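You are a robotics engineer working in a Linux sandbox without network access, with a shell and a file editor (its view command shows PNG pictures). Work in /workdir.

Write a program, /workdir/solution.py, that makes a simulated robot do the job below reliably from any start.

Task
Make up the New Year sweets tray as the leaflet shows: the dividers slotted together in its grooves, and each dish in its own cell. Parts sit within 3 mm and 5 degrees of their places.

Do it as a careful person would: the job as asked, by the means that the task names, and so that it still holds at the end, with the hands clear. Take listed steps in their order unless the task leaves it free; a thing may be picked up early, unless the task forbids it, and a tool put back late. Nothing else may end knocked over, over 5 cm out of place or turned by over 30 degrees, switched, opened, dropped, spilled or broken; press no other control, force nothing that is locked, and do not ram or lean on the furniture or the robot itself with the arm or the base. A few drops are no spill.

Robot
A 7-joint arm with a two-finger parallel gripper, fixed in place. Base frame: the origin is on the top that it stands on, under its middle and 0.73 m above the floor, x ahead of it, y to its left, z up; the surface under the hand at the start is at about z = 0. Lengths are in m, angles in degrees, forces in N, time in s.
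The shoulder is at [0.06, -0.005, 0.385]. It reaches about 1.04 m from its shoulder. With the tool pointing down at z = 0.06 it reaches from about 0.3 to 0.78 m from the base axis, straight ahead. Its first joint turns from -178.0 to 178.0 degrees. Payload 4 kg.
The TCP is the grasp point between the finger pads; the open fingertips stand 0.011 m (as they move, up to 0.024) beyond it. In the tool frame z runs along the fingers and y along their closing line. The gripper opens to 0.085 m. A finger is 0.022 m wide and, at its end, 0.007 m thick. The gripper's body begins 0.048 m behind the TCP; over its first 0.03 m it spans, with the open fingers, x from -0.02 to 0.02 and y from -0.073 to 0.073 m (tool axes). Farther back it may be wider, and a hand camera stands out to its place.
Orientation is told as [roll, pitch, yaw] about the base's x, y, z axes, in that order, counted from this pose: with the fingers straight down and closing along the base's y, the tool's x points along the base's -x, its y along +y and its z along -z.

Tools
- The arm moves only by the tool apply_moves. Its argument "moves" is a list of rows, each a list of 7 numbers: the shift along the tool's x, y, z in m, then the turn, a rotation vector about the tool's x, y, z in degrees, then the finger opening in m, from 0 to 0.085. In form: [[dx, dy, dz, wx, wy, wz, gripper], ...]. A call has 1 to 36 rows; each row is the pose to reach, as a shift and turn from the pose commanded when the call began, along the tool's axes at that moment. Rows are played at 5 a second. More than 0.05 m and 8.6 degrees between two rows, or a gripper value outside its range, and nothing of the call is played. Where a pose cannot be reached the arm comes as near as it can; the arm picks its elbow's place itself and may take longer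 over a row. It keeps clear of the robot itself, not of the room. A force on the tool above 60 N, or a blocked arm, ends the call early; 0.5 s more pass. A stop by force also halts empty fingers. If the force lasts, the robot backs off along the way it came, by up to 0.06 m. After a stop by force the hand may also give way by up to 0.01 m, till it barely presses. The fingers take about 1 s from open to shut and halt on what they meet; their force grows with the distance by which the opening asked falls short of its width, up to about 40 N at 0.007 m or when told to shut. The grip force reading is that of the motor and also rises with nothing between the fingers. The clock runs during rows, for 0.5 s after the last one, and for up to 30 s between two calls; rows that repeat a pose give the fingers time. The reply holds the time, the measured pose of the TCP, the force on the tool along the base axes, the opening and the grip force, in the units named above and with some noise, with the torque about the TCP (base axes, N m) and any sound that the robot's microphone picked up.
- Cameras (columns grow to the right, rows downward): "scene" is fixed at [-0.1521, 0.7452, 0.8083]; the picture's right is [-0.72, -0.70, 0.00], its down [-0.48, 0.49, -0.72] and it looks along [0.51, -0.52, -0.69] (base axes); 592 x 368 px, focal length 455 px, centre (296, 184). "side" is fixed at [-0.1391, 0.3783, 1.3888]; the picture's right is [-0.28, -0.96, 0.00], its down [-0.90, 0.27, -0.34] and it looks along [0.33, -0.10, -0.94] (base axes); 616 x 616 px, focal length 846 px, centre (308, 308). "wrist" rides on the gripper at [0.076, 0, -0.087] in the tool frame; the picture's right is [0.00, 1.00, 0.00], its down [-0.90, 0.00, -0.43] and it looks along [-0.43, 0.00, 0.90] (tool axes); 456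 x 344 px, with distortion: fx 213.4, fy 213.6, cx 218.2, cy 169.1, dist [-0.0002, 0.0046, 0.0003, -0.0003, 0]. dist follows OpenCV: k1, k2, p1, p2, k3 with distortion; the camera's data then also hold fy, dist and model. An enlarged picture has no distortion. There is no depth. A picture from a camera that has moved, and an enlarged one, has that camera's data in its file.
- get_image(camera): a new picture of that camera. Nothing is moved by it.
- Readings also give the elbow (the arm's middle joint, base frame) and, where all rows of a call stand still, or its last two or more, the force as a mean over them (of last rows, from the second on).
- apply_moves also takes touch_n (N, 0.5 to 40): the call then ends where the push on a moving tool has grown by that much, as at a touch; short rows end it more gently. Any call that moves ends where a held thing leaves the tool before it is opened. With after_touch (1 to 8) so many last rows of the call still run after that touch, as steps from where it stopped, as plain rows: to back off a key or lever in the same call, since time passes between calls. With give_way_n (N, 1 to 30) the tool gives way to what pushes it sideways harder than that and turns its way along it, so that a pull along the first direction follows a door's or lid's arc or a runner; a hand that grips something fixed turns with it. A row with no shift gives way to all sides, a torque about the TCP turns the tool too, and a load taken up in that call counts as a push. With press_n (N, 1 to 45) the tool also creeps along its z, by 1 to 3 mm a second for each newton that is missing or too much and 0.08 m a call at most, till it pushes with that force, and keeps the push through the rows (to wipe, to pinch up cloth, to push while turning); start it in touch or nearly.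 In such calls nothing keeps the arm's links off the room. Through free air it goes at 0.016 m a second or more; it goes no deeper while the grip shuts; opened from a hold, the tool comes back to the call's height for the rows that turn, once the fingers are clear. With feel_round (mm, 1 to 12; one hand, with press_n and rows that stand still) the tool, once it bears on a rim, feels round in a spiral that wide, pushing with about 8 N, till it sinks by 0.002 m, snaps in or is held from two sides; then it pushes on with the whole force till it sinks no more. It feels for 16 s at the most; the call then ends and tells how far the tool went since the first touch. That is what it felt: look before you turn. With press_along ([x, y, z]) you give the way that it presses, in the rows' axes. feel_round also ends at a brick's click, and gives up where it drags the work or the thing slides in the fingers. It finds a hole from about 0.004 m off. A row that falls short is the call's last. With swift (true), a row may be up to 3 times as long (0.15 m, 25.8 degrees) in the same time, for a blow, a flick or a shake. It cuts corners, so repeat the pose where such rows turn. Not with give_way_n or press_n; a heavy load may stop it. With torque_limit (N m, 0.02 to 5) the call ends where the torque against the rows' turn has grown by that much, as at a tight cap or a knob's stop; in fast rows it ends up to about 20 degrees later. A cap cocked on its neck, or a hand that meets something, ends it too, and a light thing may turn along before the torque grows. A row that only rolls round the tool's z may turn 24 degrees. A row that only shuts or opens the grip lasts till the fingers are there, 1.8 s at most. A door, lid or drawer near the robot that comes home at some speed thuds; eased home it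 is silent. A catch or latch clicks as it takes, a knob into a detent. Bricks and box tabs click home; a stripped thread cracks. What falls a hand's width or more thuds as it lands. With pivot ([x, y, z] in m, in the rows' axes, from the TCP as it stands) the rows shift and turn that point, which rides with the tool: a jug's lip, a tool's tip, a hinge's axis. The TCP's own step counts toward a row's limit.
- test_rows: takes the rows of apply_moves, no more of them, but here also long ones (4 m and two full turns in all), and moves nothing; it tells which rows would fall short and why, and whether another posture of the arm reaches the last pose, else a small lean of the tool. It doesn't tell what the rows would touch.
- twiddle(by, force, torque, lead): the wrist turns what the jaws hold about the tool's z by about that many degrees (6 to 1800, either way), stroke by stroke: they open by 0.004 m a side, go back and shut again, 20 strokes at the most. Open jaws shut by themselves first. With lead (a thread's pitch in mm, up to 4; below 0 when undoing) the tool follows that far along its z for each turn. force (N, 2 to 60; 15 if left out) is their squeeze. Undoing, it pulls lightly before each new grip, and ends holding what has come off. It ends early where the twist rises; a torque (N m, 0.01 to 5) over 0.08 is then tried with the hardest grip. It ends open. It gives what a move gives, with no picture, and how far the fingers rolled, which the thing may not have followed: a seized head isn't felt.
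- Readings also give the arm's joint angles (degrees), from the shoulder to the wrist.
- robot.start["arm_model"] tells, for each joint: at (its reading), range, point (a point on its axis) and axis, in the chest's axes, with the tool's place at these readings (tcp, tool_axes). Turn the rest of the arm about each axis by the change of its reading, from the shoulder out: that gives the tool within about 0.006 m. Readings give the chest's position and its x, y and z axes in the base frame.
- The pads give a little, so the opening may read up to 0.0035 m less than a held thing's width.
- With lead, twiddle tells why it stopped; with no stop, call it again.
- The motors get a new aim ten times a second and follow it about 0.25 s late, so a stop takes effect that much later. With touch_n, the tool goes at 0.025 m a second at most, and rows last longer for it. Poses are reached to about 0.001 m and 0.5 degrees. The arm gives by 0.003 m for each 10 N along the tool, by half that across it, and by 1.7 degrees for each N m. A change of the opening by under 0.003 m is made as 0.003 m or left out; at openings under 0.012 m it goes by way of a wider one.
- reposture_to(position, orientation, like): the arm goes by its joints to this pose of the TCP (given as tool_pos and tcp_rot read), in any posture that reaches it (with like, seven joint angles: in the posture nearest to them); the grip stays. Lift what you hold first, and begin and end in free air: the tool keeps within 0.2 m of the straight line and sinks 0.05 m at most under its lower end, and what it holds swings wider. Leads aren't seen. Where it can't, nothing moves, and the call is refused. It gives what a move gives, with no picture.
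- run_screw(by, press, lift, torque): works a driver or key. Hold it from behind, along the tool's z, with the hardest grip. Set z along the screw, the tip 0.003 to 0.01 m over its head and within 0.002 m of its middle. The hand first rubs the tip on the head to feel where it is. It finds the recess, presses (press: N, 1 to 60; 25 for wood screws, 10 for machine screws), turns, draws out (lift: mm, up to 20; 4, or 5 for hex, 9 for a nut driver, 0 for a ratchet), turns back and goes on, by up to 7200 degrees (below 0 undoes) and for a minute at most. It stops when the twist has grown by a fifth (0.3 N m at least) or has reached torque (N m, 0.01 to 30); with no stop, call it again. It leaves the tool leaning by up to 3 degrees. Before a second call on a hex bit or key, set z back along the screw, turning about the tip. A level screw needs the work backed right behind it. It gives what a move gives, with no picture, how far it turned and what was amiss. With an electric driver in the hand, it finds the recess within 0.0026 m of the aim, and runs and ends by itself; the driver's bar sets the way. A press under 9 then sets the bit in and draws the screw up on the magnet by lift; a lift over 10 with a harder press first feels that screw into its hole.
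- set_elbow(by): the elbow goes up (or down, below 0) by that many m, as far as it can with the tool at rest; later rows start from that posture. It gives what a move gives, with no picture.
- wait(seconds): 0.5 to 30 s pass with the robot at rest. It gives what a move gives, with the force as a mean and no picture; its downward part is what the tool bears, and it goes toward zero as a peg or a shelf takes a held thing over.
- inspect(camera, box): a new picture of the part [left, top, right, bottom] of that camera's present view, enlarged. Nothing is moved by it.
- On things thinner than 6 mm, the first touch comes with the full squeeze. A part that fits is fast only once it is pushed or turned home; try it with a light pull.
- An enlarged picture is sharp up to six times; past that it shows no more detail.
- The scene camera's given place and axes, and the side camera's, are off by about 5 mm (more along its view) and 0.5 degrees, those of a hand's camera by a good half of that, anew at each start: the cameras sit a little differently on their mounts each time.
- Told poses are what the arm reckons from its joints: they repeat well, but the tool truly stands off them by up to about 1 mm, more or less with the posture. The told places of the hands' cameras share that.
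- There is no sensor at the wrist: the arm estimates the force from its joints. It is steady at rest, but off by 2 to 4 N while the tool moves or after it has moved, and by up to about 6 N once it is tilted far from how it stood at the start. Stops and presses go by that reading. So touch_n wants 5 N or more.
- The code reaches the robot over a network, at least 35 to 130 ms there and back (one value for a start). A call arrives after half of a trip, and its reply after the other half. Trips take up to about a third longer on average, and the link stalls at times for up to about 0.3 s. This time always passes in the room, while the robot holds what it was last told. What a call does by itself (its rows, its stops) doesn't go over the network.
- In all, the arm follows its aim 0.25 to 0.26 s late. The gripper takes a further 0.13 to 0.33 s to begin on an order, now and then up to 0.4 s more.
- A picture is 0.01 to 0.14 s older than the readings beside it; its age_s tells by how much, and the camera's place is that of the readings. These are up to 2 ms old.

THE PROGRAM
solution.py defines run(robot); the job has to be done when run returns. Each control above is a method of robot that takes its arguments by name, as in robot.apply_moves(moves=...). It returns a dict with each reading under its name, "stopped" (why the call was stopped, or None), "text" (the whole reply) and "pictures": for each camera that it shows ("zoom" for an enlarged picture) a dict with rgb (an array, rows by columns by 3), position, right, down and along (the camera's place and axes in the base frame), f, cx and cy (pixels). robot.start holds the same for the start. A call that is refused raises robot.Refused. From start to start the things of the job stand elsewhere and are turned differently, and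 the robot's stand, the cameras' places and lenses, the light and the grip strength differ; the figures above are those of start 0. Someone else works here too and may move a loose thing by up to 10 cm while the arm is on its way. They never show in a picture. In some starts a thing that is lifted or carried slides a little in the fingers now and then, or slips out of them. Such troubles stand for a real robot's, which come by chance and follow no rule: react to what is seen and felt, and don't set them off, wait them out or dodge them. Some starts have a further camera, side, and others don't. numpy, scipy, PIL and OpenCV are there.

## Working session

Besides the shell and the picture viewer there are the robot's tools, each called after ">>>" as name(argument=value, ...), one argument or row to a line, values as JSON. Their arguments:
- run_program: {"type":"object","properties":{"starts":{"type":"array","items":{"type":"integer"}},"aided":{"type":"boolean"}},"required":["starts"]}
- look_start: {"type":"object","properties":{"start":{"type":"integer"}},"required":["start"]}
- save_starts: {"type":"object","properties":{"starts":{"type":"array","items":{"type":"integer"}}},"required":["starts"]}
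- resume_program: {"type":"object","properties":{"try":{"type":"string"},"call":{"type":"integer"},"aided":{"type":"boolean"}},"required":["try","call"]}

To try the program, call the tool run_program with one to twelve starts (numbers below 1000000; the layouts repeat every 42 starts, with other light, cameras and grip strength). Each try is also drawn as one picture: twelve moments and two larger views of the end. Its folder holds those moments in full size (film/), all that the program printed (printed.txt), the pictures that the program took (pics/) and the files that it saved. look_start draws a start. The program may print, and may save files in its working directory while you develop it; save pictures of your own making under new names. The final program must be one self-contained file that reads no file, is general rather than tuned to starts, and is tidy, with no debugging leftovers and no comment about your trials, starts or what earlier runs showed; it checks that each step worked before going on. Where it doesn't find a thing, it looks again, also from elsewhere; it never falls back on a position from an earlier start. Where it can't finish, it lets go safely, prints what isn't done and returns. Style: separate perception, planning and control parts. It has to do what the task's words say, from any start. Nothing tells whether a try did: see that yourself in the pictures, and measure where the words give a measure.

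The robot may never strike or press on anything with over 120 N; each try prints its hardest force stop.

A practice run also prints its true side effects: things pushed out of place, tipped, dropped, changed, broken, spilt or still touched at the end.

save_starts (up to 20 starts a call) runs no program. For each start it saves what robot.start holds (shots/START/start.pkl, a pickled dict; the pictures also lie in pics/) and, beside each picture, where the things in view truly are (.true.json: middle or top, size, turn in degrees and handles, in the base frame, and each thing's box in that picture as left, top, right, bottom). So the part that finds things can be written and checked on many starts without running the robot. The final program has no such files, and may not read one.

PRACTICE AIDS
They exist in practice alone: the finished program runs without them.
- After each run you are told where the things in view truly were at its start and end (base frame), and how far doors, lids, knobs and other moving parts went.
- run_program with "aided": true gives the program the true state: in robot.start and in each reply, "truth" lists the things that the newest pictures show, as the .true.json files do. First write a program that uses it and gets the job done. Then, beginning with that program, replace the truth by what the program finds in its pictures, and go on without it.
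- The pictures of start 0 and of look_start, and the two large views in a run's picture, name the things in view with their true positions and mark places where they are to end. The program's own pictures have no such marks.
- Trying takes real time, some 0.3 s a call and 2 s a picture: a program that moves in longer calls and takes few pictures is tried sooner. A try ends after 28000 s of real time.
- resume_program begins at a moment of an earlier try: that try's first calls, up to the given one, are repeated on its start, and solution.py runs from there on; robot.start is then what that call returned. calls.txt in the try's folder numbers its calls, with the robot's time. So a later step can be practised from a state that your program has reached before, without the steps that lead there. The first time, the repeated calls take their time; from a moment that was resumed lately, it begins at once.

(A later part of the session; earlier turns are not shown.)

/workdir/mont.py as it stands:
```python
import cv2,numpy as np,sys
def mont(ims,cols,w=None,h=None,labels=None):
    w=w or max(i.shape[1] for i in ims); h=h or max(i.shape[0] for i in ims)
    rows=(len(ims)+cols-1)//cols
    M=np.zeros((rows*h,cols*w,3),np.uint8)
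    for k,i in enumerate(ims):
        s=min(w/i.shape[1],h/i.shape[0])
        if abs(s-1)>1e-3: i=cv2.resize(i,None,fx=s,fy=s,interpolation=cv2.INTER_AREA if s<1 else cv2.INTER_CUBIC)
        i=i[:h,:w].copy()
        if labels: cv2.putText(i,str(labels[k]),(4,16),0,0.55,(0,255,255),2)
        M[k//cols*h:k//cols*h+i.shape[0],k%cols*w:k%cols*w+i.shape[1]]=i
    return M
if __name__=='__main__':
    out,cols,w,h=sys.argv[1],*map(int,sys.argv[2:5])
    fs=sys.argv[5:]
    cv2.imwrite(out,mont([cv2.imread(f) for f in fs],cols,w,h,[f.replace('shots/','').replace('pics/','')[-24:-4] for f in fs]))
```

```bash
cd /workdir; cat > tr.py <<'E'
import pickle,json,glob,sys,os
def truth(s):
    th={}
    for f in sorted(glob.glob(f'shots/{s}/pics/*.true.json')):
        for t in json.load(open(f))['things']:
            th[(t['name'],tuple(t['centre']))]=t
    return list(th.values())
def start(s): return pickle.load(open(f'shots/{s}/start.pkl','rb'))
S=sorted(int(d) for d in os.listdir('shots'))
if __name__=='__main__':
  for s in S:
    T=truth(s); st=start(s)
    L=[t for t in T if t['name']=='long divider']
    y0=L[0]['centre'][1]
    out=f"{s:4d} L{L[0]['centre'][:2]} {L[0]['yaw']:.0f} {'S' if 'side' in st['pictures'] else '-'} "
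    for n in ['white','pink','purple','yellow','blue','green']:
        t=[t for t in T if t['name'].startswith(n)]
        if not t: out+=f' {n[:2]} ?'; continue
        t=t[0]; out+=f" {n[:2]}({t['centre'][0]:.2f},{t['centre'][1]:.2f})"+(f"T{t['tilt']}/{t['yaw']:.0f}" if t['tilt'] else '')
    t=[t for t in T if 'leaflet' in t['name']]
    if t: out+=f" leaf({t[0]['centre'][0]:.3f},{t[0]['centre'][1]-y0:.3f},{t[0]['yaw']:.0f})"
    t=[t for t in T if 'lacquer' in t['name']]
    if t and (t[0]['centre'][0],round(t[0]['centre'][1]-y0,3),t[0]['yaw'])!=(0.313,0,-90): out+=f" tray({t[0]['centre'][0]:.3f},{t[0]['centre'][1]-y0:.3f},{t[0]['yaw']:.0f})"
    sh=sorted((t['centre'][0],round(t['centre'][1]-y0,3),t['yaw']) for t in T if t['name']=='short divider')
    if sh!=[(0.37,-0.28,0),(0.37,-0.22,0)]: out+=str(sh)
    print(out)
E
python3 tr.py
```

```text
   0 L[0.44, 0.145] -90 S  wh(0.30,0.37) pi(0.43,0.36) pu(0.32,0.56) ye(0.40,0.60)T18/-175 bl(0.31,0.46) gr(0.36,-0.19) leaf(0.594,-0.003,-90)
   1 L[0.44, 0.245] -90 S  wh(0.34,0.44) pi(0.43,0.44) pu(0.34,0.53) ye(0.31,0.66) bl(0.43,0.65) gr(0.35,-0.09) leaf(0.591,0.009,-90)
   2 L[0.44, 0.295] -90 S  wh(0.34,0.49) pi(0.42,0.48) pu(0.31,0.67) ye(0.41,0.78)T89/-1 bl(0.32,0.58) gr(0.42,-0.07) leaf(0.590,0.000,-90)
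   3 L[0.44, 0.245] -90 S  wh(0.34,0.44) pi(0.42,0.44) pu(0.32,0.55) ye(0.43,0.53) bl(0.35,0.65) gr(0.36,-0.10) leaf(0.593,-0.017,-90)
   4 L[0.44, 0.245] -90 S  wh(0.34,0.44) pi(0.43,0.44) pu(0.31,0.59) ye(0.43,0.53) bl(0.35,0.73)T89/4 gr(0.42,-0.18) leaf(0.590,0.000,-90)
   5 L[0.44, 0.145] -90 S  wh(0.30,0.33) pi(0.43,0.34) pu(0.34,0.63)T89/-2 ye(0.45,0.52) bl(0.35,0.46) gr(0.32,-0.20) leaf(0.590,0.000,-90)
   6 L[0.44, 0.345] -90 S  wh(0.35,0.52) pi(0.43,0.54) pu(0.41,0.63) ye(0.31,0.76) bl(0.45,0.77) gr(0.45,-0.02) leaf(0.590,0.000,-90)
   7 L[0.44, 0.195] -90 S  wh(0.33,0.41) pi(0.43,0.39) pu(0.33,0.59) ye(0.42,0.46) bl(0.42,0.62) gr(0.44,-0.16)
   8 L[0.44, 0.245] -90 S  wh(0.34,0.44) pi(0.43,0.44) pu(0.34,0.53) ye(0.43,0.53) bl(0.38,0.67) gr(0.42,-0.21)T19/-73 leaf(0.590,0.000,-90)
   9 L[0.44, 0.245] -90 S  wh(0.31,0.45) pi(0.42,0.43) pu(0.34,0.53) ye(0.45,0.62) bl(0.33,0.67) gr(0.41,-0.14) leaf(0.590,0.000,-90)
  10 L[0.44, 0.245] -90 S  wh(0.34,0.44) pi(0.43,0.44) pu(0.34,0.53) ye(0.43,0.53) bl(0.36,0.63) gr(0.44,-0.16) leaf(0.590,0.000,-90)
  11 L[0.44, 0.195] -90 S  wh(0.32,0.41) pi(0.42,0.37) pu(0.32,0.56) ye(0.45,0.47) bl(0.41,0.65)T20/-85 gr(0.38,-0.21) leaf(0.590,0.000,-90)
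  12 L[0.44, 0.295] -90 S  wh(0.30,0.48) pi(0.39,0.49) pu(0.44,0.66) ye(0.32,0.67) bl(0.43,0.59) gr(0.43,-0.06) leaf(0.590,0.000,-90)
  13 L[0.44, 0.245] -90 S  wh(0.34,0.44) pi(0.43,0.44) pu(0.32,0.54) ye(0.40,0.57) bl(0.40,0.69)T20/149 gr(0.31,-0.13)
  14 L[0.44, 0.345] -90 S  wh(0.31,0.54) pi(0.40,0.54) pu(0.34,0.63) ye(0.31,0.71) bl(0.43,0.66) gr(0.42,-0.06) leaf(0.590,0.000,-90)
  15 L[0.44, 0.295] -90 S  wh(0.34,0.49) pi(0.43,0.49) pu(0.32,0.58) ye(0.43,0.58) bl(0.44,0.66) gr(0.41,-0.13)
  16 L[0.44, 0.145] -90 S  wh(0.30,0.34) pi(0.41,0.33) pu(0.34,0.56) ye(0.43,0.43) bl(0.44,0.53) gr(0.32,-0.27) leaf(0.590,0.000,-90)
  17 L[0.44, 0.245] -90 S  wh(0.33,0.42) pi(0.42,0.41) pu(0.33,0.54) ye(0.43,0.64) bl(0.33,0.67) gr(0.45,-0.18) leaf(0.590,0.000,-90)
  18 L[0.44, 0.195] -90 S  wh(0.34,0.39) pi(0.43,0.39) pu(0.32,0.59) ye(0.43,0.47) bl(0.40,0.62) gr(0.40,-0.15) leaf(0.590,0.000,-90)
  19 L[0.44, 0.145] -90 S  wh(0.32,0.32) pi(0.44,0.32) pu(0.31,0.45) ye(0.33,0.55) bl(0.41,0.45) gr(0.31,-0.19) leaf(0.592,-0.024,-90)
  20 L[0.44, 0.245] -90 S  wh(0.34,0.44) pi(0.43,0.44) pu(0.33,0.62) ye(0.34,0.53) bl(0.43,0.65) gr(0.31,-0.10) leaf(0.590,0.000,-90)
  21 L[0.44, 0.345] -90 S  wh(0.34,0.54) pi(0.43,0.54) pu(0.37,0.64) ye(0.45,0.61) bl(0.38,0.75) gr(0.44,-0.07) leaf(0.594,0.014,-90)
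  22 L[0.44, 0.245] -90 S  wh(0.30,0.42) pi(0.40,0.42) pu(0.31,0.52) ye(0.32,0.61) bl(0.42,0.65) gr(0.34,-0.16) leaf(0.592,0.004,-90)
  23 L[0.44, 0.145] -90 S  wh(0.34,0.34) pi(0.43,0.34) pu(0.34,0.43) ye(0.33,0.53) bl(0.45,0.51) gr(0.45,-0.27)
  24 L[0.44, 0.345] -90 S  wh(0.37,0.55) pi(0.45,0.52) pu(0.35,0.67) ye(0.44,0.80)T19/100 bl(0.44,0.68) gr(0.44,-0.05) leaf(0.590,0.000,-90)
  25 L[0.44, 0.295] -90 S  wh(0.33,0.49) pi(0.43,0.49) pu(0.36,0.59) ye(0.33,0.69) bl(0.42,0.70) gr(0.34,-0.16)T19/-16 leaf(0.590,0.000,-90)
  26 L[0.44, 0.195] -90 S  wh(0.34,0.39) pi(0.43,0.39) pu(0.41,0.58) ye(0.32,0.61) bl(0.43,0.48) gr(0.42,-0.21)
  27 L[0.44, 0.295] -90 S  wh(0.34,0.49) pi(0.44,0.47) pu(0.33,0.66) ye(0.43,0.56) bl(0.41,0.67) gr(0.34,-0.19)T89/180 leaf(0.590,0.000,-90)
  28 L[0.44, 0.195] -90 S  wh(0.34,0.39) pi(0.43,0.37) pu(0.35,0.47) ye(0.43,0.48) bl(0.37,0.61) gr(0.43,-0.18) leaf(0.590,0.000,-90)
  29 L[0.44, 0.245] -90 S  wh(0.34,0.44) pi(0.43,0.44) pu(0.34,0.53) ye(0.34,0.64) bl(0.43,0.64) gr(0.30,-0.24)T89/-5
  30 L[0.44, 0.245] -90 S  wh(0.34,0.44) pi(0.43,0.44) pu(0.32,0.52) ye(0.33,0.60) bl(0.41,0.69)T21/171 gr(0.37,-0.15)
  31 L[0.44, 0.145] -90 S  wh(0.34,0.34) pi(0.43,0.34) pu(0.34,0.43) ye(0.43,0.46) bl(0.31,0.51) gr(0.30,-0.21) leaf(0.590,0.000,-90)
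  32 L[0.44, 0.195] -90 S  wh(0.33,0.37) pi(0.43,0.40) pu(0.34,0.50) ye(0.43,0.48) bl(0.44,0.62) gr(0.43,-0.14) leaf(0.592,0.004,-91)
  33 L[0.44, 0.295] -90 S  wh(0.31,0.50) pi(0.43,0.49) pu(0.34,0.60) ye(0.33,0.69) bl(0.43,0.61) gr(0.44,-0.19)T89/3 leaf(0.590,0.000,-90)
  34 L[0.44, 0.245] -90 S  wh(0.34,0.44) pi(0.43,0.44) pu(0.30,0.54) ye(0.31,0.67) bl(0.44,0.63) gr(0.40,-0.15) leaf(0.590,0.000,-90)
  35 L[0.44, 0.345] -90 S  wh(0.30,0.51) pi(0.43,0.54) pu(0.32,0.67) ye(0.41,0.67) bl(0.36,0.76) gr(0.35,-0.10)T22/-11 leaf(0.590,0.000,-90)
  36 L[0.44, 0.295] -90 S  wh(0.34,0.49) pi(0.43,0.49) pu(0.33,0.61) ye(0.43,0.58) bl(0.45,0.69) gr(0.32,-0.12) leaf(0.590,0.000,-90)
  37 L[0.44, 0.245] -90 S  wh(0.30,0.42) pi(0.43,0.44) pu(0.32,0.55) ye(0.43,0.53) bl(0.37,0.73)T89/3 gr(0.32,-0.15) leaf(0.592,0.013,-90)
  38 L[0.44, 0.145] -90 S  wh(0.34,0.34) pi(0.43,0.34) pu(0.33,0.54) ye(0.40,0.42) bl(0.42,0.60)T19/-148 gr(0.34,-0.22) leaf(0.590,0.000,-90)
  39 L[0.44, 0.145] -90 S  wh(0.31,0.33) pi(0.43,0.34) pu(0.35,0.45) ye(0.43,0.43) bl(0.38,0.55) gr(0.44,-0.20)
  40 L[0.44, 0.245] -90 S  wh(0.33,0.44) pi(0.43,0.44) pu(0.32,0.58) ye(0.43,0.53) bl(0.37,0.69)T20/-64 gr(0.35,-0.14) leaf(0.590,0.000,-90)
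  41 L[0.44, 0.295] -90 S  wh(0.34,0.49) pi(0.44,0.48) pu(0.31,0.61) ye(0.43,0.58) bl(0.40,0.70) gr(0.45,-0.12) leaf(0.590,0.000,-90)
  42 L[0.44, 0.145] -90 S  wh(0.30,0.37) pi(0.43,0.36) pu(0.32,0.56) ye(0.40,0.60)T18/-175 bl(0.31,0.46) gr(0.36,-0.19) leaf(0.594,-0.003,-91)
  43 L[0.44, 0.245] -90 S  wh(0.34,0.44) pi(0.43,0.44) pu(0.34,0.53) ye(0.31,0.66) bl(0.43,0.65) gr(0.35,-0.09) leaf(0.591,0.009,-90)
  44 L[0.44, 0.295] -90 S  wh(0.34,0.49) pi(0.42,0.48) pu(0.31,0.67) ye(0.41,0.78)T89/-1 bl(0.32,0.58) gr(0.42,-0.07) leaf(0.590,0.000,-90)
  46 L[0.44, 0.245] -90 S  wh(0.34,0.44) pi(0.43,0.44) pu(0.31,0.59) ye(0.43,0.53) bl(0.35,0.73)T89/4 gr(0.42,-0.18) leaf(0.590,0.000,-90)
  47 L[0.44, 0.145] -90 S  wh(0.30,0.33) pi(0.43,0.34) pu(0.34,0.63)T89/-2 ye(0.45,0.52) bl(0.35,0.46) gr(0.32,-0.20) leaf(0.590,0.000,-90)
  84 L[0.44, 0.145] -90 S  wh(0.30,0.37) pi(0.43,0.36) pu(0.32,0.56) ye(0.40,0.60)T18/-175 bl(0.31,0.46) gr(0.36,-0.19)
  86 L[0.44, 0.295] -90 S  wh(0.34,0.49) pi(0.42,0.48) pu(0.31,0.67) ye(0.41,0.78)T89/-1 bl(0.32,0.58) gr(0.42,-0.07) leaf(0.590,0.000,-90)
1000 L[0.44, 0.245] -90 S  wh(0.34,0.44) pi(0.43,0.44) pu(0.30,0.54) ye(0.31,0.67) bl(0.44,0.63) gr(0.40,-0.15)
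1001 L[0.44, 0.345] -90 S  wh(0.30,0.51) pi(0.43,0.54) pu(0.32,0.67) ye(0.41,0.67) bl(0.36,0.76) gr(0.35,-0.10)T22/-11
```

```bash
cd /workdir; cat > base.py <<'E'
import numpy as np, cv2, pickle, json, time
from scipy.spatial.transform import Rotation as Rot
R0=np.diag([-1.,1,-1])
def rpy(r,p,y): return Rot.from_euler('xyz',[r,p,y],degrees=True).as_matrix()@R0
class A:
    def __init__(s,robot):
        s.r=robot; s.last=robot.start; s.p=np.array(robot.start['tool_pos']); s.R=rpy(*robot.start['tcp_rot']); s.g=min(.085,robot.start['grip_width'])
    def go(s,p=None,R=None,g=None,step=.045,ang=8,hold=0,quiet=False,**kw):
        p=s.p if p is None else np.array(p,float); R=s.R if R is None else R; g=s.g if g is None else g
        while True:
            d=s.R.T@(p-s.p); w=Rot.from_matrix(s.R.T@R).as_rotvec(degrees=True)
            n=int(max(1,np.ceil(np.linalg.norm(d)/step),np.ceil(np.linalg.norm(w)/ang)))
            m=min(n,36-hold)
            rows=[[*map(float,d*k/n),*map(float,w*k/n),float(g)] for k in range(1,m+1)]
            rows+=[rows[-1]]*hold
            o=s.r.apply_moves(moves=rows,**kw); s.last=o; s.g=g
            s.p=s.p+s.R@d*m/n; s.R=s.R@Rot.from_rotvec(w*m/n,degrees=True).as_matrix()
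            if not quiet: print('go',s.p.round(4),'->',o['tool_pos'],o['tcp_rot'],'F',o['wrist_force'],'g',o['grip_width'],o['gripper_force'],'q',o['joint angles'],o['stopped'],list(o.get('pictures',{})))
            if o['stopped'] or m==n: return o
def save(name,o):
    pickle.dump(o,open(name+'.pkl','wb'))
E
cat > e1.py <<'E'
def run(robot):
    a=A(robot); y0=0.245
    a.go([0.33,y0,0.36])
    print(a.last['text'])
    o=a.go([0.42,y0,0.27],rpy(0,-42,0))
    o=robot.get_image(camera='wrist'); print(o['text']); print(o.keys())
    o=robot.inspect(camera='wrist',box=[60,0,380,240]); print(o['text']); print({k:(v if k!='rgb' else v.shape) for k,v in o['pictures']['zoom'].items()})
    o=robot.inspect(camera='wrist',box=[60,0,220,120]); print({k:(v if k!='rgb' else v.shape) for k,v in o['pictures']['zoom'].items()})
    o=robot.inspect(camera='wrist',box=[220,0,380,120])
    o=robot.inspect(camera='wrist',box=[60,100,220,220])
    o=robot.inspect(camera='wrist',box=[220,100,380,220])
    a.go([0.33,y0,0.25],rpy(0,0,0))
    o=robot.inspect(camera='wrist',box=[100,0,340,200])
    o=robot.inspect(camera='wrist',box=[180,0,260,60]); print({k:(v if k!='rgb' else v.shape) for k,v in o['pictures']['zoom'].items()})
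    a.go([0.30,-0.05,0.35],rpy(0,0,0))
    o=robot.get_image(camera='scene')
    o=robot.get_image(camera='side')
    o=robot.inspect(camera='scene',box=[130,40,290,230]); print({k:(v if k!='rgb' else v.shape) for k,v in o['pictures']['zoom'].items()})
E
cat base.py e1.py > solution.py
```

```text
(no output)
```

>>> run_program(
  starts=[4],
)

```text
start 4: the program ran to its end; ended at 9 s after 15 calls; force stops 0; side effects: none; picture: runs/004_start4/film.png
truly, at the start (base frame, m): long divider middle [0.44, 0.245, 0.031], turned -90.0 degrees; short divider middle [0.37, 0.025, 0.031], turned 0.0 degrees; short divider middle [0.37, -0.035, 0.031], turned 0.0 degrees; yellow sweets dish middle [0.43, 0.53, 0.034], turned -90.0 degrees; green sweets dish middle [0.42, -0.181, 0.034], turned -17.0 degrees; white sweets dish middle [0.34, 0.44, 0.034], turned -90.0 degrees; blue sweets dish middle [0.349, 0.729, 0.027], turned 4.0 degrees; pink sweets dish middle [0.43, 0.44, 0.034], turned -90.0 degrees; purple sweets dish middle [0.312, 0.586, 0.034], turned 167.0 degrees; sweets tray leaflet middle [0.59, 0.245, 0.133], turned -90.0 degrees; lacquer sweets tray middle [0.313, 0.245, 0.033], turned -90.0 degrees; sweets board middle [0.325, 0.245, 0.013], turned -90.0 degrees
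truly, at the end (base frame, m): long divider middle [0.44, 0.245, 0.031], turned -90.0 degrees; short divider middle [0.37, 0.025, 0.031], turned 0.0 degrees; short divider middle [0.37, -0.035, 0.031], turned 0.0 degrees; yellow sweets dish middle [0.43, 0.53, 0.034], turned -90.0 degrees; green sweets dish middle [0.42, -0.181, 0.034], turned -17.0 degrees; white sweets dish middle [0.34, 0.44, 0.034], turned -90.0 degrees; blue sweets dish middle [0.349, 0.729, 0.027], turned 4.0 degrees; pink sweets dish middle [0.43, 0.44, 0.034], turned -90.0 degrees; purple sweets dish middle [0.312, 0.586, 0.034], turned 167.0 degrees; lacquer sweets tray middle [0.313, 0.245, 0.033], turned -90.0 degrees
go [0.33  0.245 0.36 ] -> [0.3303, 0.2453, 0.36] [-0.1, -0.2, 0.0] F [0.8, 0.1, -0.6] g 0.0851 0.1 q [3.2, 16.5, -49.4, 102.4, 13.7, 67.2, 123.2] None []
time: 1.5
tool_pos: [0.3303, 0.2453, 0.36]
tcp_rot: [-0.1, -0.2, 0.0]
wrist_force: [0.8, 0.1, -0.6]
wrist_torque: [0.08, -0.06, 0.12]
grip_width: 0.0851
gripper_force: 0.1
joint angles: [3.2, 16.5, -49.4, 102.4, 13.7, 67.2, 123.2]
elbow: [0.1752, -0.001, 0.7901]
joints allow a turn about the tool's z of: [310.0, -110.0]
chest position: [-0.0001, -0.0001, 0.3848]
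chest axes: [[1.0, 0.0001, 0.0], [-0.0001, 1.0, 0.0], [0.0, 0.0, 1.0]]
go [0.42  0.245 0.27 ] -> [0.4201, 0.2451, 0.2699] [-0.1, -42.2, 0.1] F [1.2, 0.3, 0.4] g 0.0851 0.0 q [37.7, 22.8, -25.7, 132.0, 89.6, 45.0, 42.2] None []
taken
dict_keys(['stopped', 'text', 'taken', 'pictures'])
1.43 times; it has an f, cx and cy of its own
{'position': array([0.3047, 0.2438, 0.2825]), 'right': array([-1.5e-03,  1.0e+00, -7.0e-04]), 'down': array([0.3804, 0.0012, 0.9248]), 'along': array([ 0.9248,  0.0012, -0.3804]), 'f': 304.5, 'cx': 225.2, 'cy': 243.2, 'age_s': 0.096, 'rgb': (347, 456, 3)}
{'position': array([0.3047, 0.2438, 0.2825]), 'right': array([-1.4e-03,  1.0e+00, -7.0e-04]), 'down': array([0.3803, 0.0011, 0.9248]), 'along': array([ 0.9248,  0.0011, -0.3803]), 'f': 609.3, 'cx': 450.7, 'cy': 484.3, 'age_s': 0.109, 'rgb': (347, 456, 3)}
go [0.33  0.245 0.25 ] -> [0.3299, 0.2457, 0.2503] [0.0, -0.2, 0.0] F [0.2, 0.5, -0.5] g 0.0851 0.1 q [2.8, 30.5, -55.4, 113.9, 32.2, 52.2, 104.8] None []
{'position': array([0.2529, 0.2444, 0.336 ]), 'right': array([-6.e-04,  1.e+00, -5.e-04]), 'down': array([9.013e-01, 7.000e-04, 4.332e-01]), 'along': array([ 4.332e-01, -2.000e-04, -9.013e-01]), 'f': 1216.2, 'cx': 217.4, 'cy': 965.1, 'age_s': 0.104, 'rgb': (347, 456, 3)}
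go [ 0.3  -0.05  0.35] -> [0.3, -0.0503, 0.3504] [0.1, -0.2, 0.1] F [1.6, 1.3, 0.2] g 0.0851 0.0 q [-94.9, 26.2, -107.6, 120.7, 26.6, 69.7, 155.7] None []
{'position': array([-0.1431,  1.0096,  0.6936]), 'right': array([-0.8303, -0.5573,  0.    ]), 'down': array([-0.3202,  0.4771, -0.8185]), 'along': array([ 0.4561, -0.6796, -0.5746]), 'f': 832.9, 'cx': 462.6, 'cy': 278.9, 'age_s': 0.128, 'rgb': (368, 592, 3)}
```

```bash
cd /workdir; ls runs/004_start4 runs/004_start4/pics; cat runs/004_start4/calls.txt; cd runs/004_start4/pics; python3 ../../../mont.py ../../../v/a.png 3 600 456 $(ls *.png | grep -v ^000 | head -9)
```

```text
runs/004_start4:
calls.txt
film
film.png
pics
printed.txt
solution.py

runs/004_start4/pics:
000_scene.json
000_scene.png
000_side.json
000_side.png
000_wrist.json
000_wrist.png
003_wrist.json
003_wrist.png
004_zoom.json
004_zoom.png
005_zoom.json
005_zoom.png
006_zoom.json
006_zoom.png
007_zoom.json
007_zoom.png
008_zoom.json
008_zoom.png
011_zoom.json
011_zoom.png
012_zoom.json
012_zoom.png
014_scene.json
014_scene.png
015_side.json
015_side.png
016_zoom.json
016_zoom.png
1 1.5 s apply_moves
2 3.9 s apply_moves
3 4.0 s get_image
4 4.1 s inspect
5 4.2 s inspect
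6 4.2 s inspect
7 4.3 s inspect
8 4.4 s inspect
9 6.3 s apply_moves
10 6.4 s inspect
11 6.5 s inspect
12 8.8 s apply_moves
13 8.9 s get_image
14 9.0 s get_image
15 9.1 s inspect
```

View /workdir/v/a.png

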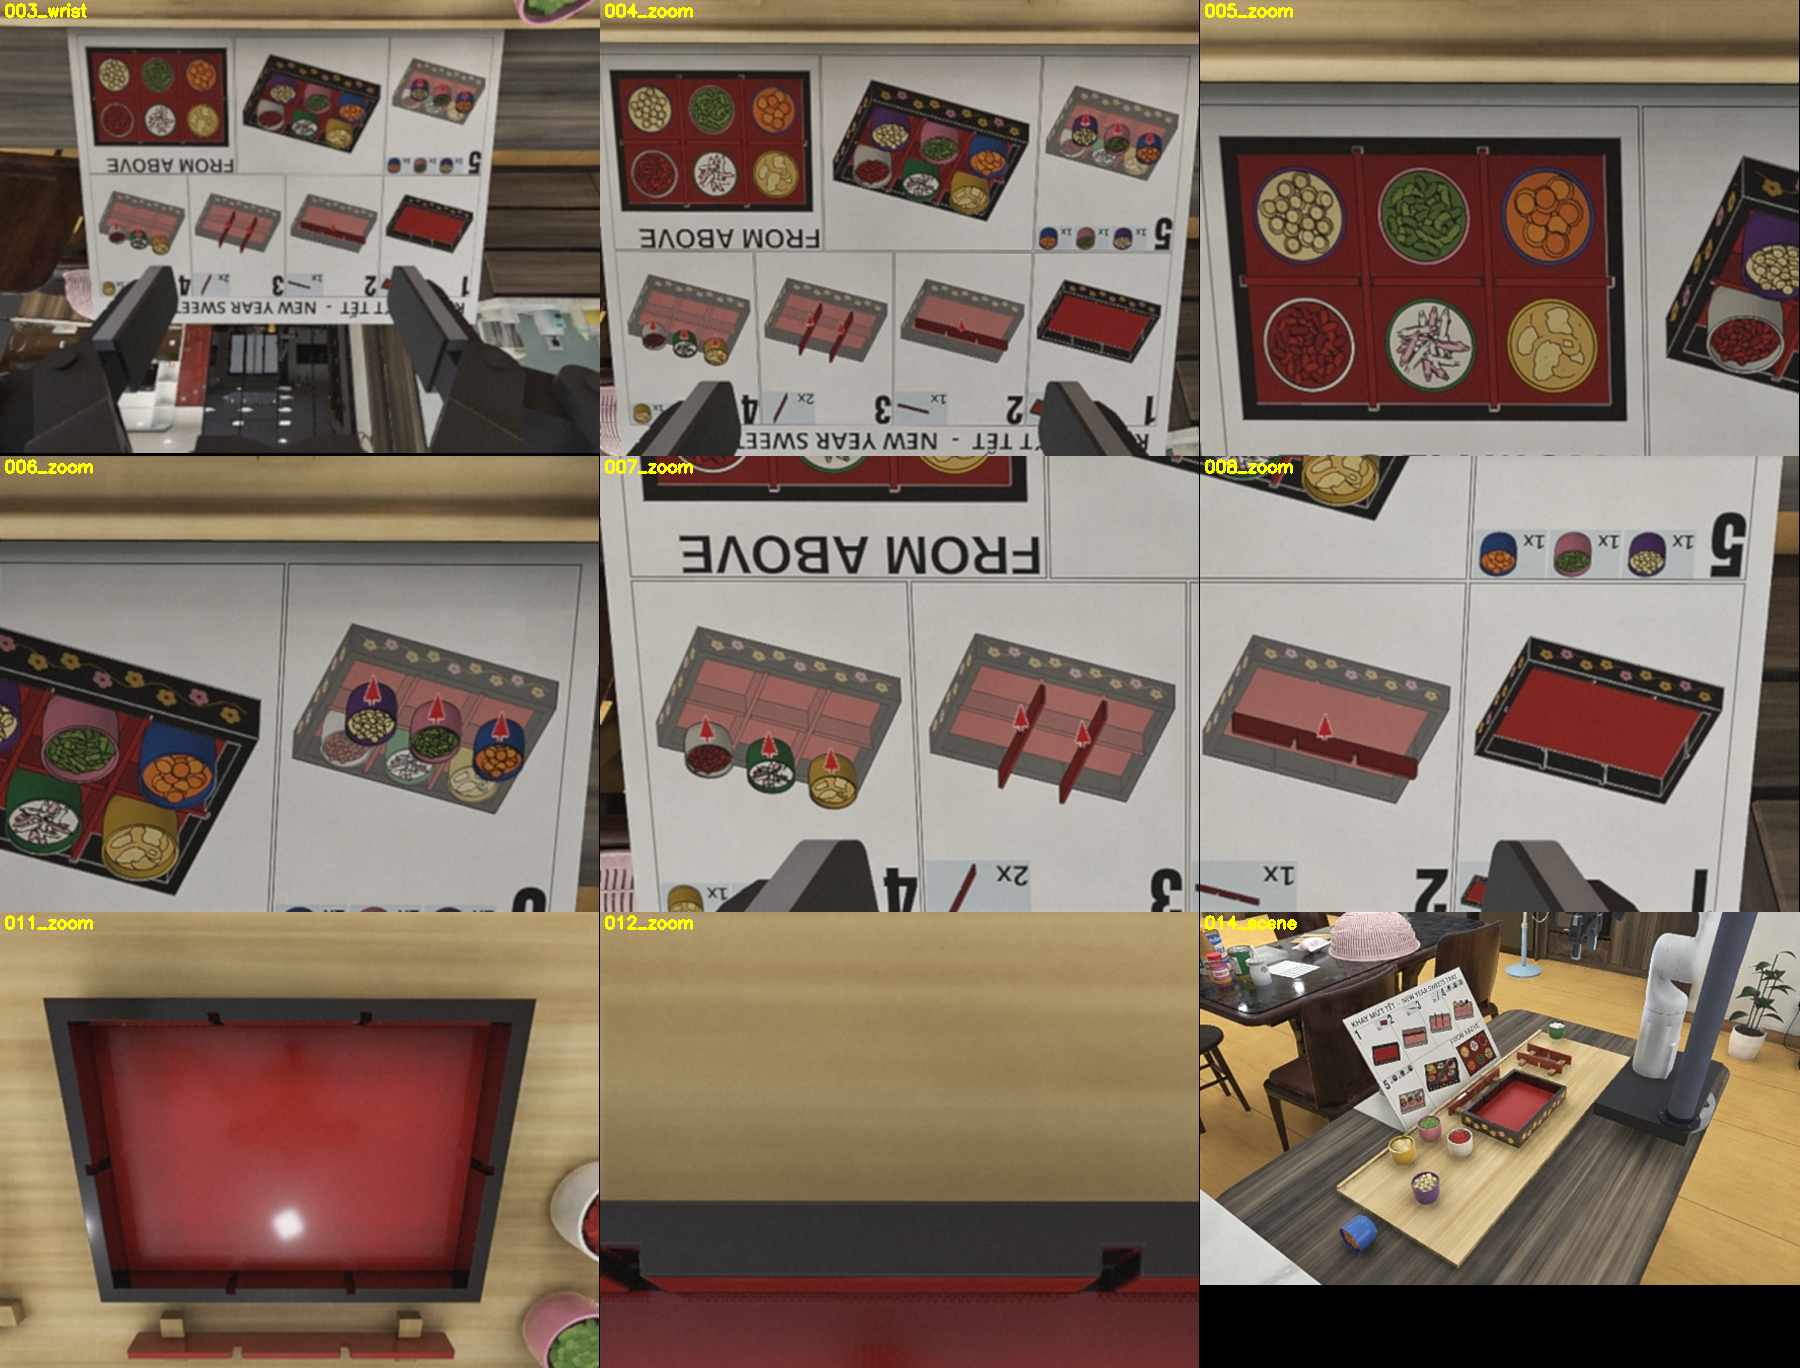

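View /workdir/runs/004_start4/film.png

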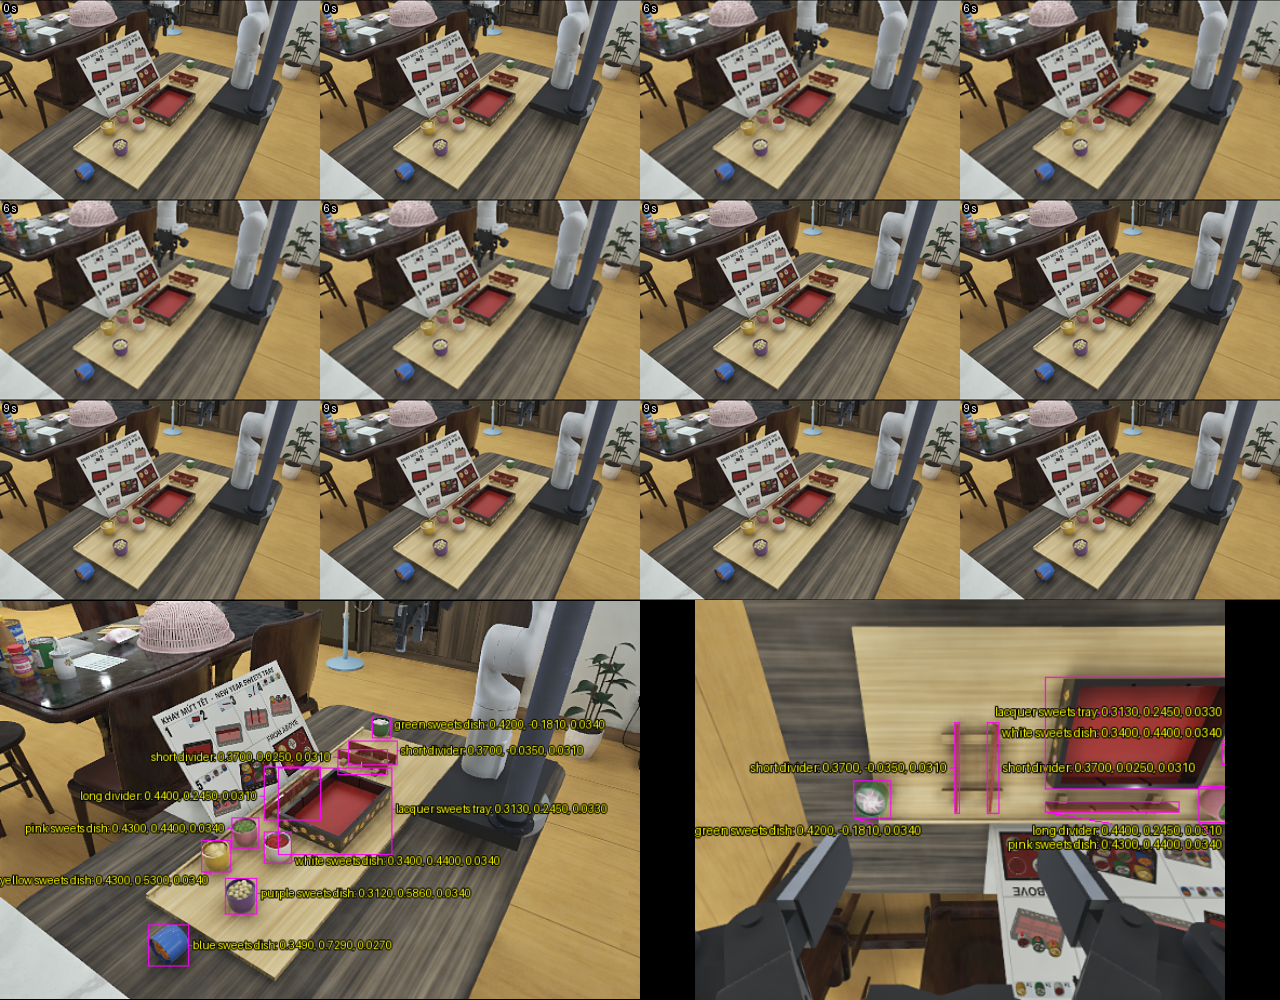

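```bash
cd /workdir; cat > t1.py <<'E'
from tr import *; from mont import mont
import numpy as np, cv2
def proj(c,P):
    d=P-c['position']; z=d@c['along']
    return np.stack([c['cx']+c['f']*(d@c['right'])/z, c['cy']+c.get('fy',c['f'])*(d@c['down'])/z],-1)
ims=[];lab=[]
for s in S:
    st=start(s);T=truth(s)
    y0=[t for t in T if t['name']=='long divider'][0]['centre'][1]
    u,v=np.meshgrid(np.linspace(-0.05,-0.22,170),np.linspace(.16,0,160))
    P=np.stack([0.497+v*np.sin(np.radians(35)),y0+u,v*np.cos(np.radians(35))],-1)
    best=None
    for n,c in st['pictures'].items():
        q=proj(c,P).astype(np.float32)
        im=cv2.remap(c['rgb'][...,::-1].copy(),q[...,0]-.5,q[...,1]-.5,cv2.INTER_CUBIC)
        sc=((im[...,2].astype(int)-im[...,1])>40).mean()*np.linalg.norm(q[0,0]-q[-1,-1])**.5*((im.min(-1)>130).mean()>.15)
        if best is None or sc>best[0]: best=(sc,im)
    ims.append(best[1]);lab.append(s)
cv2.imwrite('v/a.png',mont(ims,11,labels=lab))
E
python3 t1.py
```

```text
(no output)
```

View /workdir/v/a.png

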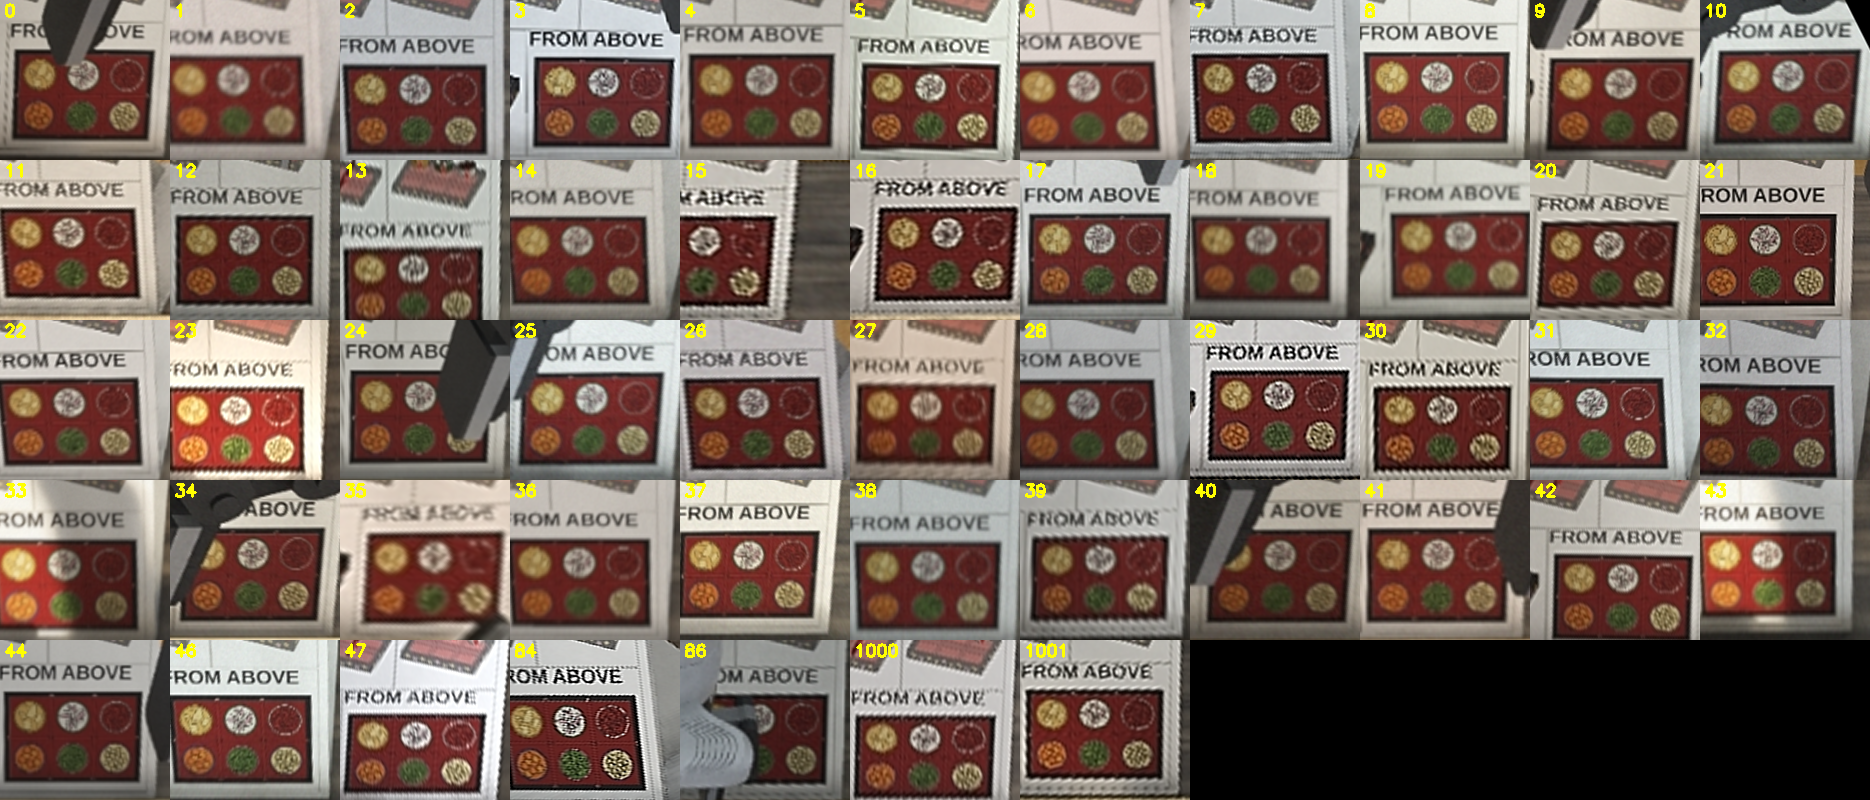

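```bash
cd /workdir; cat >> base.py <<'E'
CAMP=np.array([0.076,0,-0.087])
def proj(c,P):
    d=np.asarray(P,float)-c['position']; z=d@c['along']
    return np.stack([c['cx']+c['f']*(d@c['right'])/z, c['cy']+c.get('fy',c['f'])*(d@c['down'])/z],-1)
def wcam(a):
    R=rpy(*a.last['tcp_rot']); p=np.array(a.last['tool_pos'])
    return dict(position=p+R@CAMP,right=R@[0,1,0],down=R@[-.902,0,-.4315],along=R@[-.4315,0,.902],f=213.4,cx=218.2,cy=169.1)
def zoom(a,P,half,name=None):
    c=wcam(a); q=proj(c,P); z=(np.array(P)-c['position'])@c['along']; h=max(38,half*213/z); v=h*344/456
    x=np.clip(q[0],h,456-h); y=np.clip(q[1],v,344-v)
    o=a.r.inspect(camera='wrist',box=[int(x-h),int(y-v),int(x+h),int(y+v)])
    if name: save(name,dict(o['pictures']['zoom'],tool=a.last['tool_pos'],rot=a.last['tcp_rot']))
    return o
E
cat > e2.py <<'E'
def run(robot):
    a=A(robot); y0=0.245
    a.go([0.33,y0,0.30])
    a.go([0.38,y0,0.12])
    zoom(a,[.313,y0+.115,.054],.03,'g0')
    zoom(a,[.39,y0+.0375,.054],.03,'g1')
    a.go([0.33,y0,0.12])
    zoom(a,[.44,y0+.06,.03],.07,'l0')
    a.go([0.38,y0+.115,0.12])
    zoom(a,[.313,y0+.115,.054],.02,'g2')
    a.go([0.37,-0.005,0.13])
    zoom(a,[.37,-.005,.03],.11,'s0')
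    a.go([0.37,0.09,0.13],rpy(0,0,-90))
    zoom(a,[.37,0.025,.03],.09,'s1')
    a.go([0.35,0.3,0.2],rpy(0,0,0))
    a.go([0.33,0.62,0.15],rpy(0,0,90))
    zoom(a,[.349,0.729,.027],.05,'d0')
    zoom(a,[.312,0.586,.04],.05,'d1')
    a.go([0.25,0.72,0.12],rpy(0,0,20))
    zoom(a,[.349,0.729,.027],.05,'d2')
E
cat base.py e2.py > solution.py
```

```text
(no output)
```

>>> run_program(
  starts=[4],
)

```text
start 4: the program ran to its end; ended at 22 s after 18 calls; force stops 0; side effects: none; picture: runs/005_start4/film.png
truly, at the start (base frame, m): long divider middle [0.44, 0.245, 0.031], turned -90.0 degrees; short divider middle [0.37, 0.025, 0.031], turned 0.0 degrees; short divider middle [0.37, -0.035, 0.031], turned 0.0 degrees; yellow sweets dish middle [0.43, 0.53, 0.034], turned -90.0 degrees; green sweets dish middle [0.42, -0.181, 0.034], turned -17.0 degrees; white sweets dish middle [0.34, 0.44, 0.034], turned -90.0 degrees; blue sweets dish middle [0.349, 0.729, 0.027], turned 4.0 degrees; pink sweets dish middle [0.43, 0.44, 0.034], turned -90.0 degrees; purple sweets dish middle [0.312, 0.586, 0.034], turned 167.0 degrees; sweets tray leaflet middle [0.59, 0.245, 0.133], turned -90.0 degrees; lacquer sweets tray middle [0.313, 0.245, 0.033], turned -90.0 degrees; sweets board middle [0.325, 0.245, 0.013], turned -90.0 degrees
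truly, at the end (base frame, m): long divider middle [0.44, 0.245, 0.031], turned -90.0 degrees; short divider middle [0.37, 0.025, 0.031], turned 0.0 degrees; short divider middle [0.37, -0.035, 0.031], turned 0.0 degrees; yellow sweets dish middle [0.43, 0.53, 0.034], turned -90.0 degrees; green sweets dish middle [0.42, -0.181, 0.034], turned -17.0 degrees; white sweets dish middle [0.34, 0.44, 0.034], turned -90.0 degrees; blue sweets dish middle [0.349, 0.729, 0.027], turned 4.0 degrees; pink sweets dish middle [0.43, 0.44, 0.034], turned -90.0 degrees; purple sweets dish middle [0.312, 0.586, 0.034], turned 167.0 degrees; herb spinner middle [0.49, 1.114, 0.158], turned -90.0 degrees
go [0.33  0.245 0.3  ] -> [0.3297, 0.245, 0.2997] [-0.1, -0.2, 0.0] F [0.6, -0.2, -0.7] g 0.0851 0.1 q [6.8, 21.1, -46.4, 109.5, 18.4, 57.0, 118.5] None []
go [0.38  0.245 0.12 ] -> [0.3794, 0.2448, 0.1197] [0.0, 0.0, 0.0] F [-0.1, -0.1, 0.1] g 0.0851 0.0 q [17.0, 43.4, -29.4, 114.3, 39.2, 32.4, 106.2] None []
go [0.33  0.245 0.12 ] -> [0.3301, 0.2448, 0.1202] [0.1, -0.3, 0.0] F [1.5, 0.7, 0.5] g 0.0851 0.1 q [22.7, 40.3, -27.1, 121.7, 40.9, 27.0, 98.3] None []
go [0.38 0.36 0.12] -> [0.38, 0.3604, 0.1204] [-0.1, 0.0, 0.0] F [0.0, -0.7, 0.7] g 0.0851 0.0 q [29.5, 49.5, -30.2, 98.2, 34.9, 42.1, 102.4] None []
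go [ 0.37  -0.005  0.13 ] -> [0.3708, -0.0049, 0.1302] [-0.1, -0.1, 0.0] F [0.5, 0.0, -1.1] g 0.0851 0.0 q [-22.8, 36.2, -29.5, 131.0, 47.3, 23.4, 133.5] None []
go [0.37 0.09 0.13] -> [0.3702, 0.0901, 0.1299] [-0.2, -0.1, -90.1] F [1.1, -0.5, 0.6] g 0.0851 0.0 q [11.6, 33.0, -5.9, 129.2, 10.4, 18.4, 63.4] None []
go [0.35 0.3  0.2 ] -> [0.3504, 0.2999, 0.2002] [-0.2, -0.2, -0.1] F [0.1, -0.1, 0.2] g 0.0851 0.1 q [22.5, 35.4, -34.3, 108.0, 27.8, 45.2, 107.9] None []
go [0.33 0.62 0.15] -> [0.3314, 0.6142, 0.1501] [-0.1, 0.1, 88.5] F [0.1, -0.2, 0.0] g 0.0851 0.0 q [47.8, 82.8, -85.2, 45.3, 81.5, 91.8, 175.6] None []
go [0.25 0.72 0.12] -> [0.2571, 0.7091, 0.1224] [0.3, -0.3, 22.1] F [-0.3, -0.3, 0.6] g 0.0851 0.1 q [74.7, 87.2, -79.2, 1.1, 79.2, 92.2, 126.3] None []
```

```bash
cd /workdir; ls runs/005_start4 runs/005_start4/*/ | head -60 | tr '\n' ' '; cd runs/005_start4/pics; python3 ../../../mont.py ../../../v/a.png 3 600 456 $(ls *.png | grep -v ^000 | head -9)
```

```text
runs/005_start4: calls.txt d0.pkl d1.pkl d2.pkl film film.png g0.pkl g1.pkl g2.pkl l0.pkl pics printed.txt s0.pkl s1.pkl solution.py  runs/005_start4/film/: 00_0s.png 01_0s.png 02_6s.png 03_6s.png 04_6s.png 05_13s.png 06_13s.png 07_19s.png 08_19s.png 09_19s.png 10_22s.png 11_22s.png  runs/005_start4/pics/: 000_scene.json 000_scene.png 000_side.json 000_side.png 000_wrist.json 000_wrist.png 003_zoom.json 003_zoom.png 004_zoom.json 004_zoom.png 006_zoom.json 006_zoom.png 009_zoom.json 009_zoom.png 011_zoom.json 011_zoom.png 014_zoom.json 014_zoom.png 018_zoom.json 018_zoom.png 019_zoom.json 019_zoom.png 021_zoom.json 021_zoom.png 
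```

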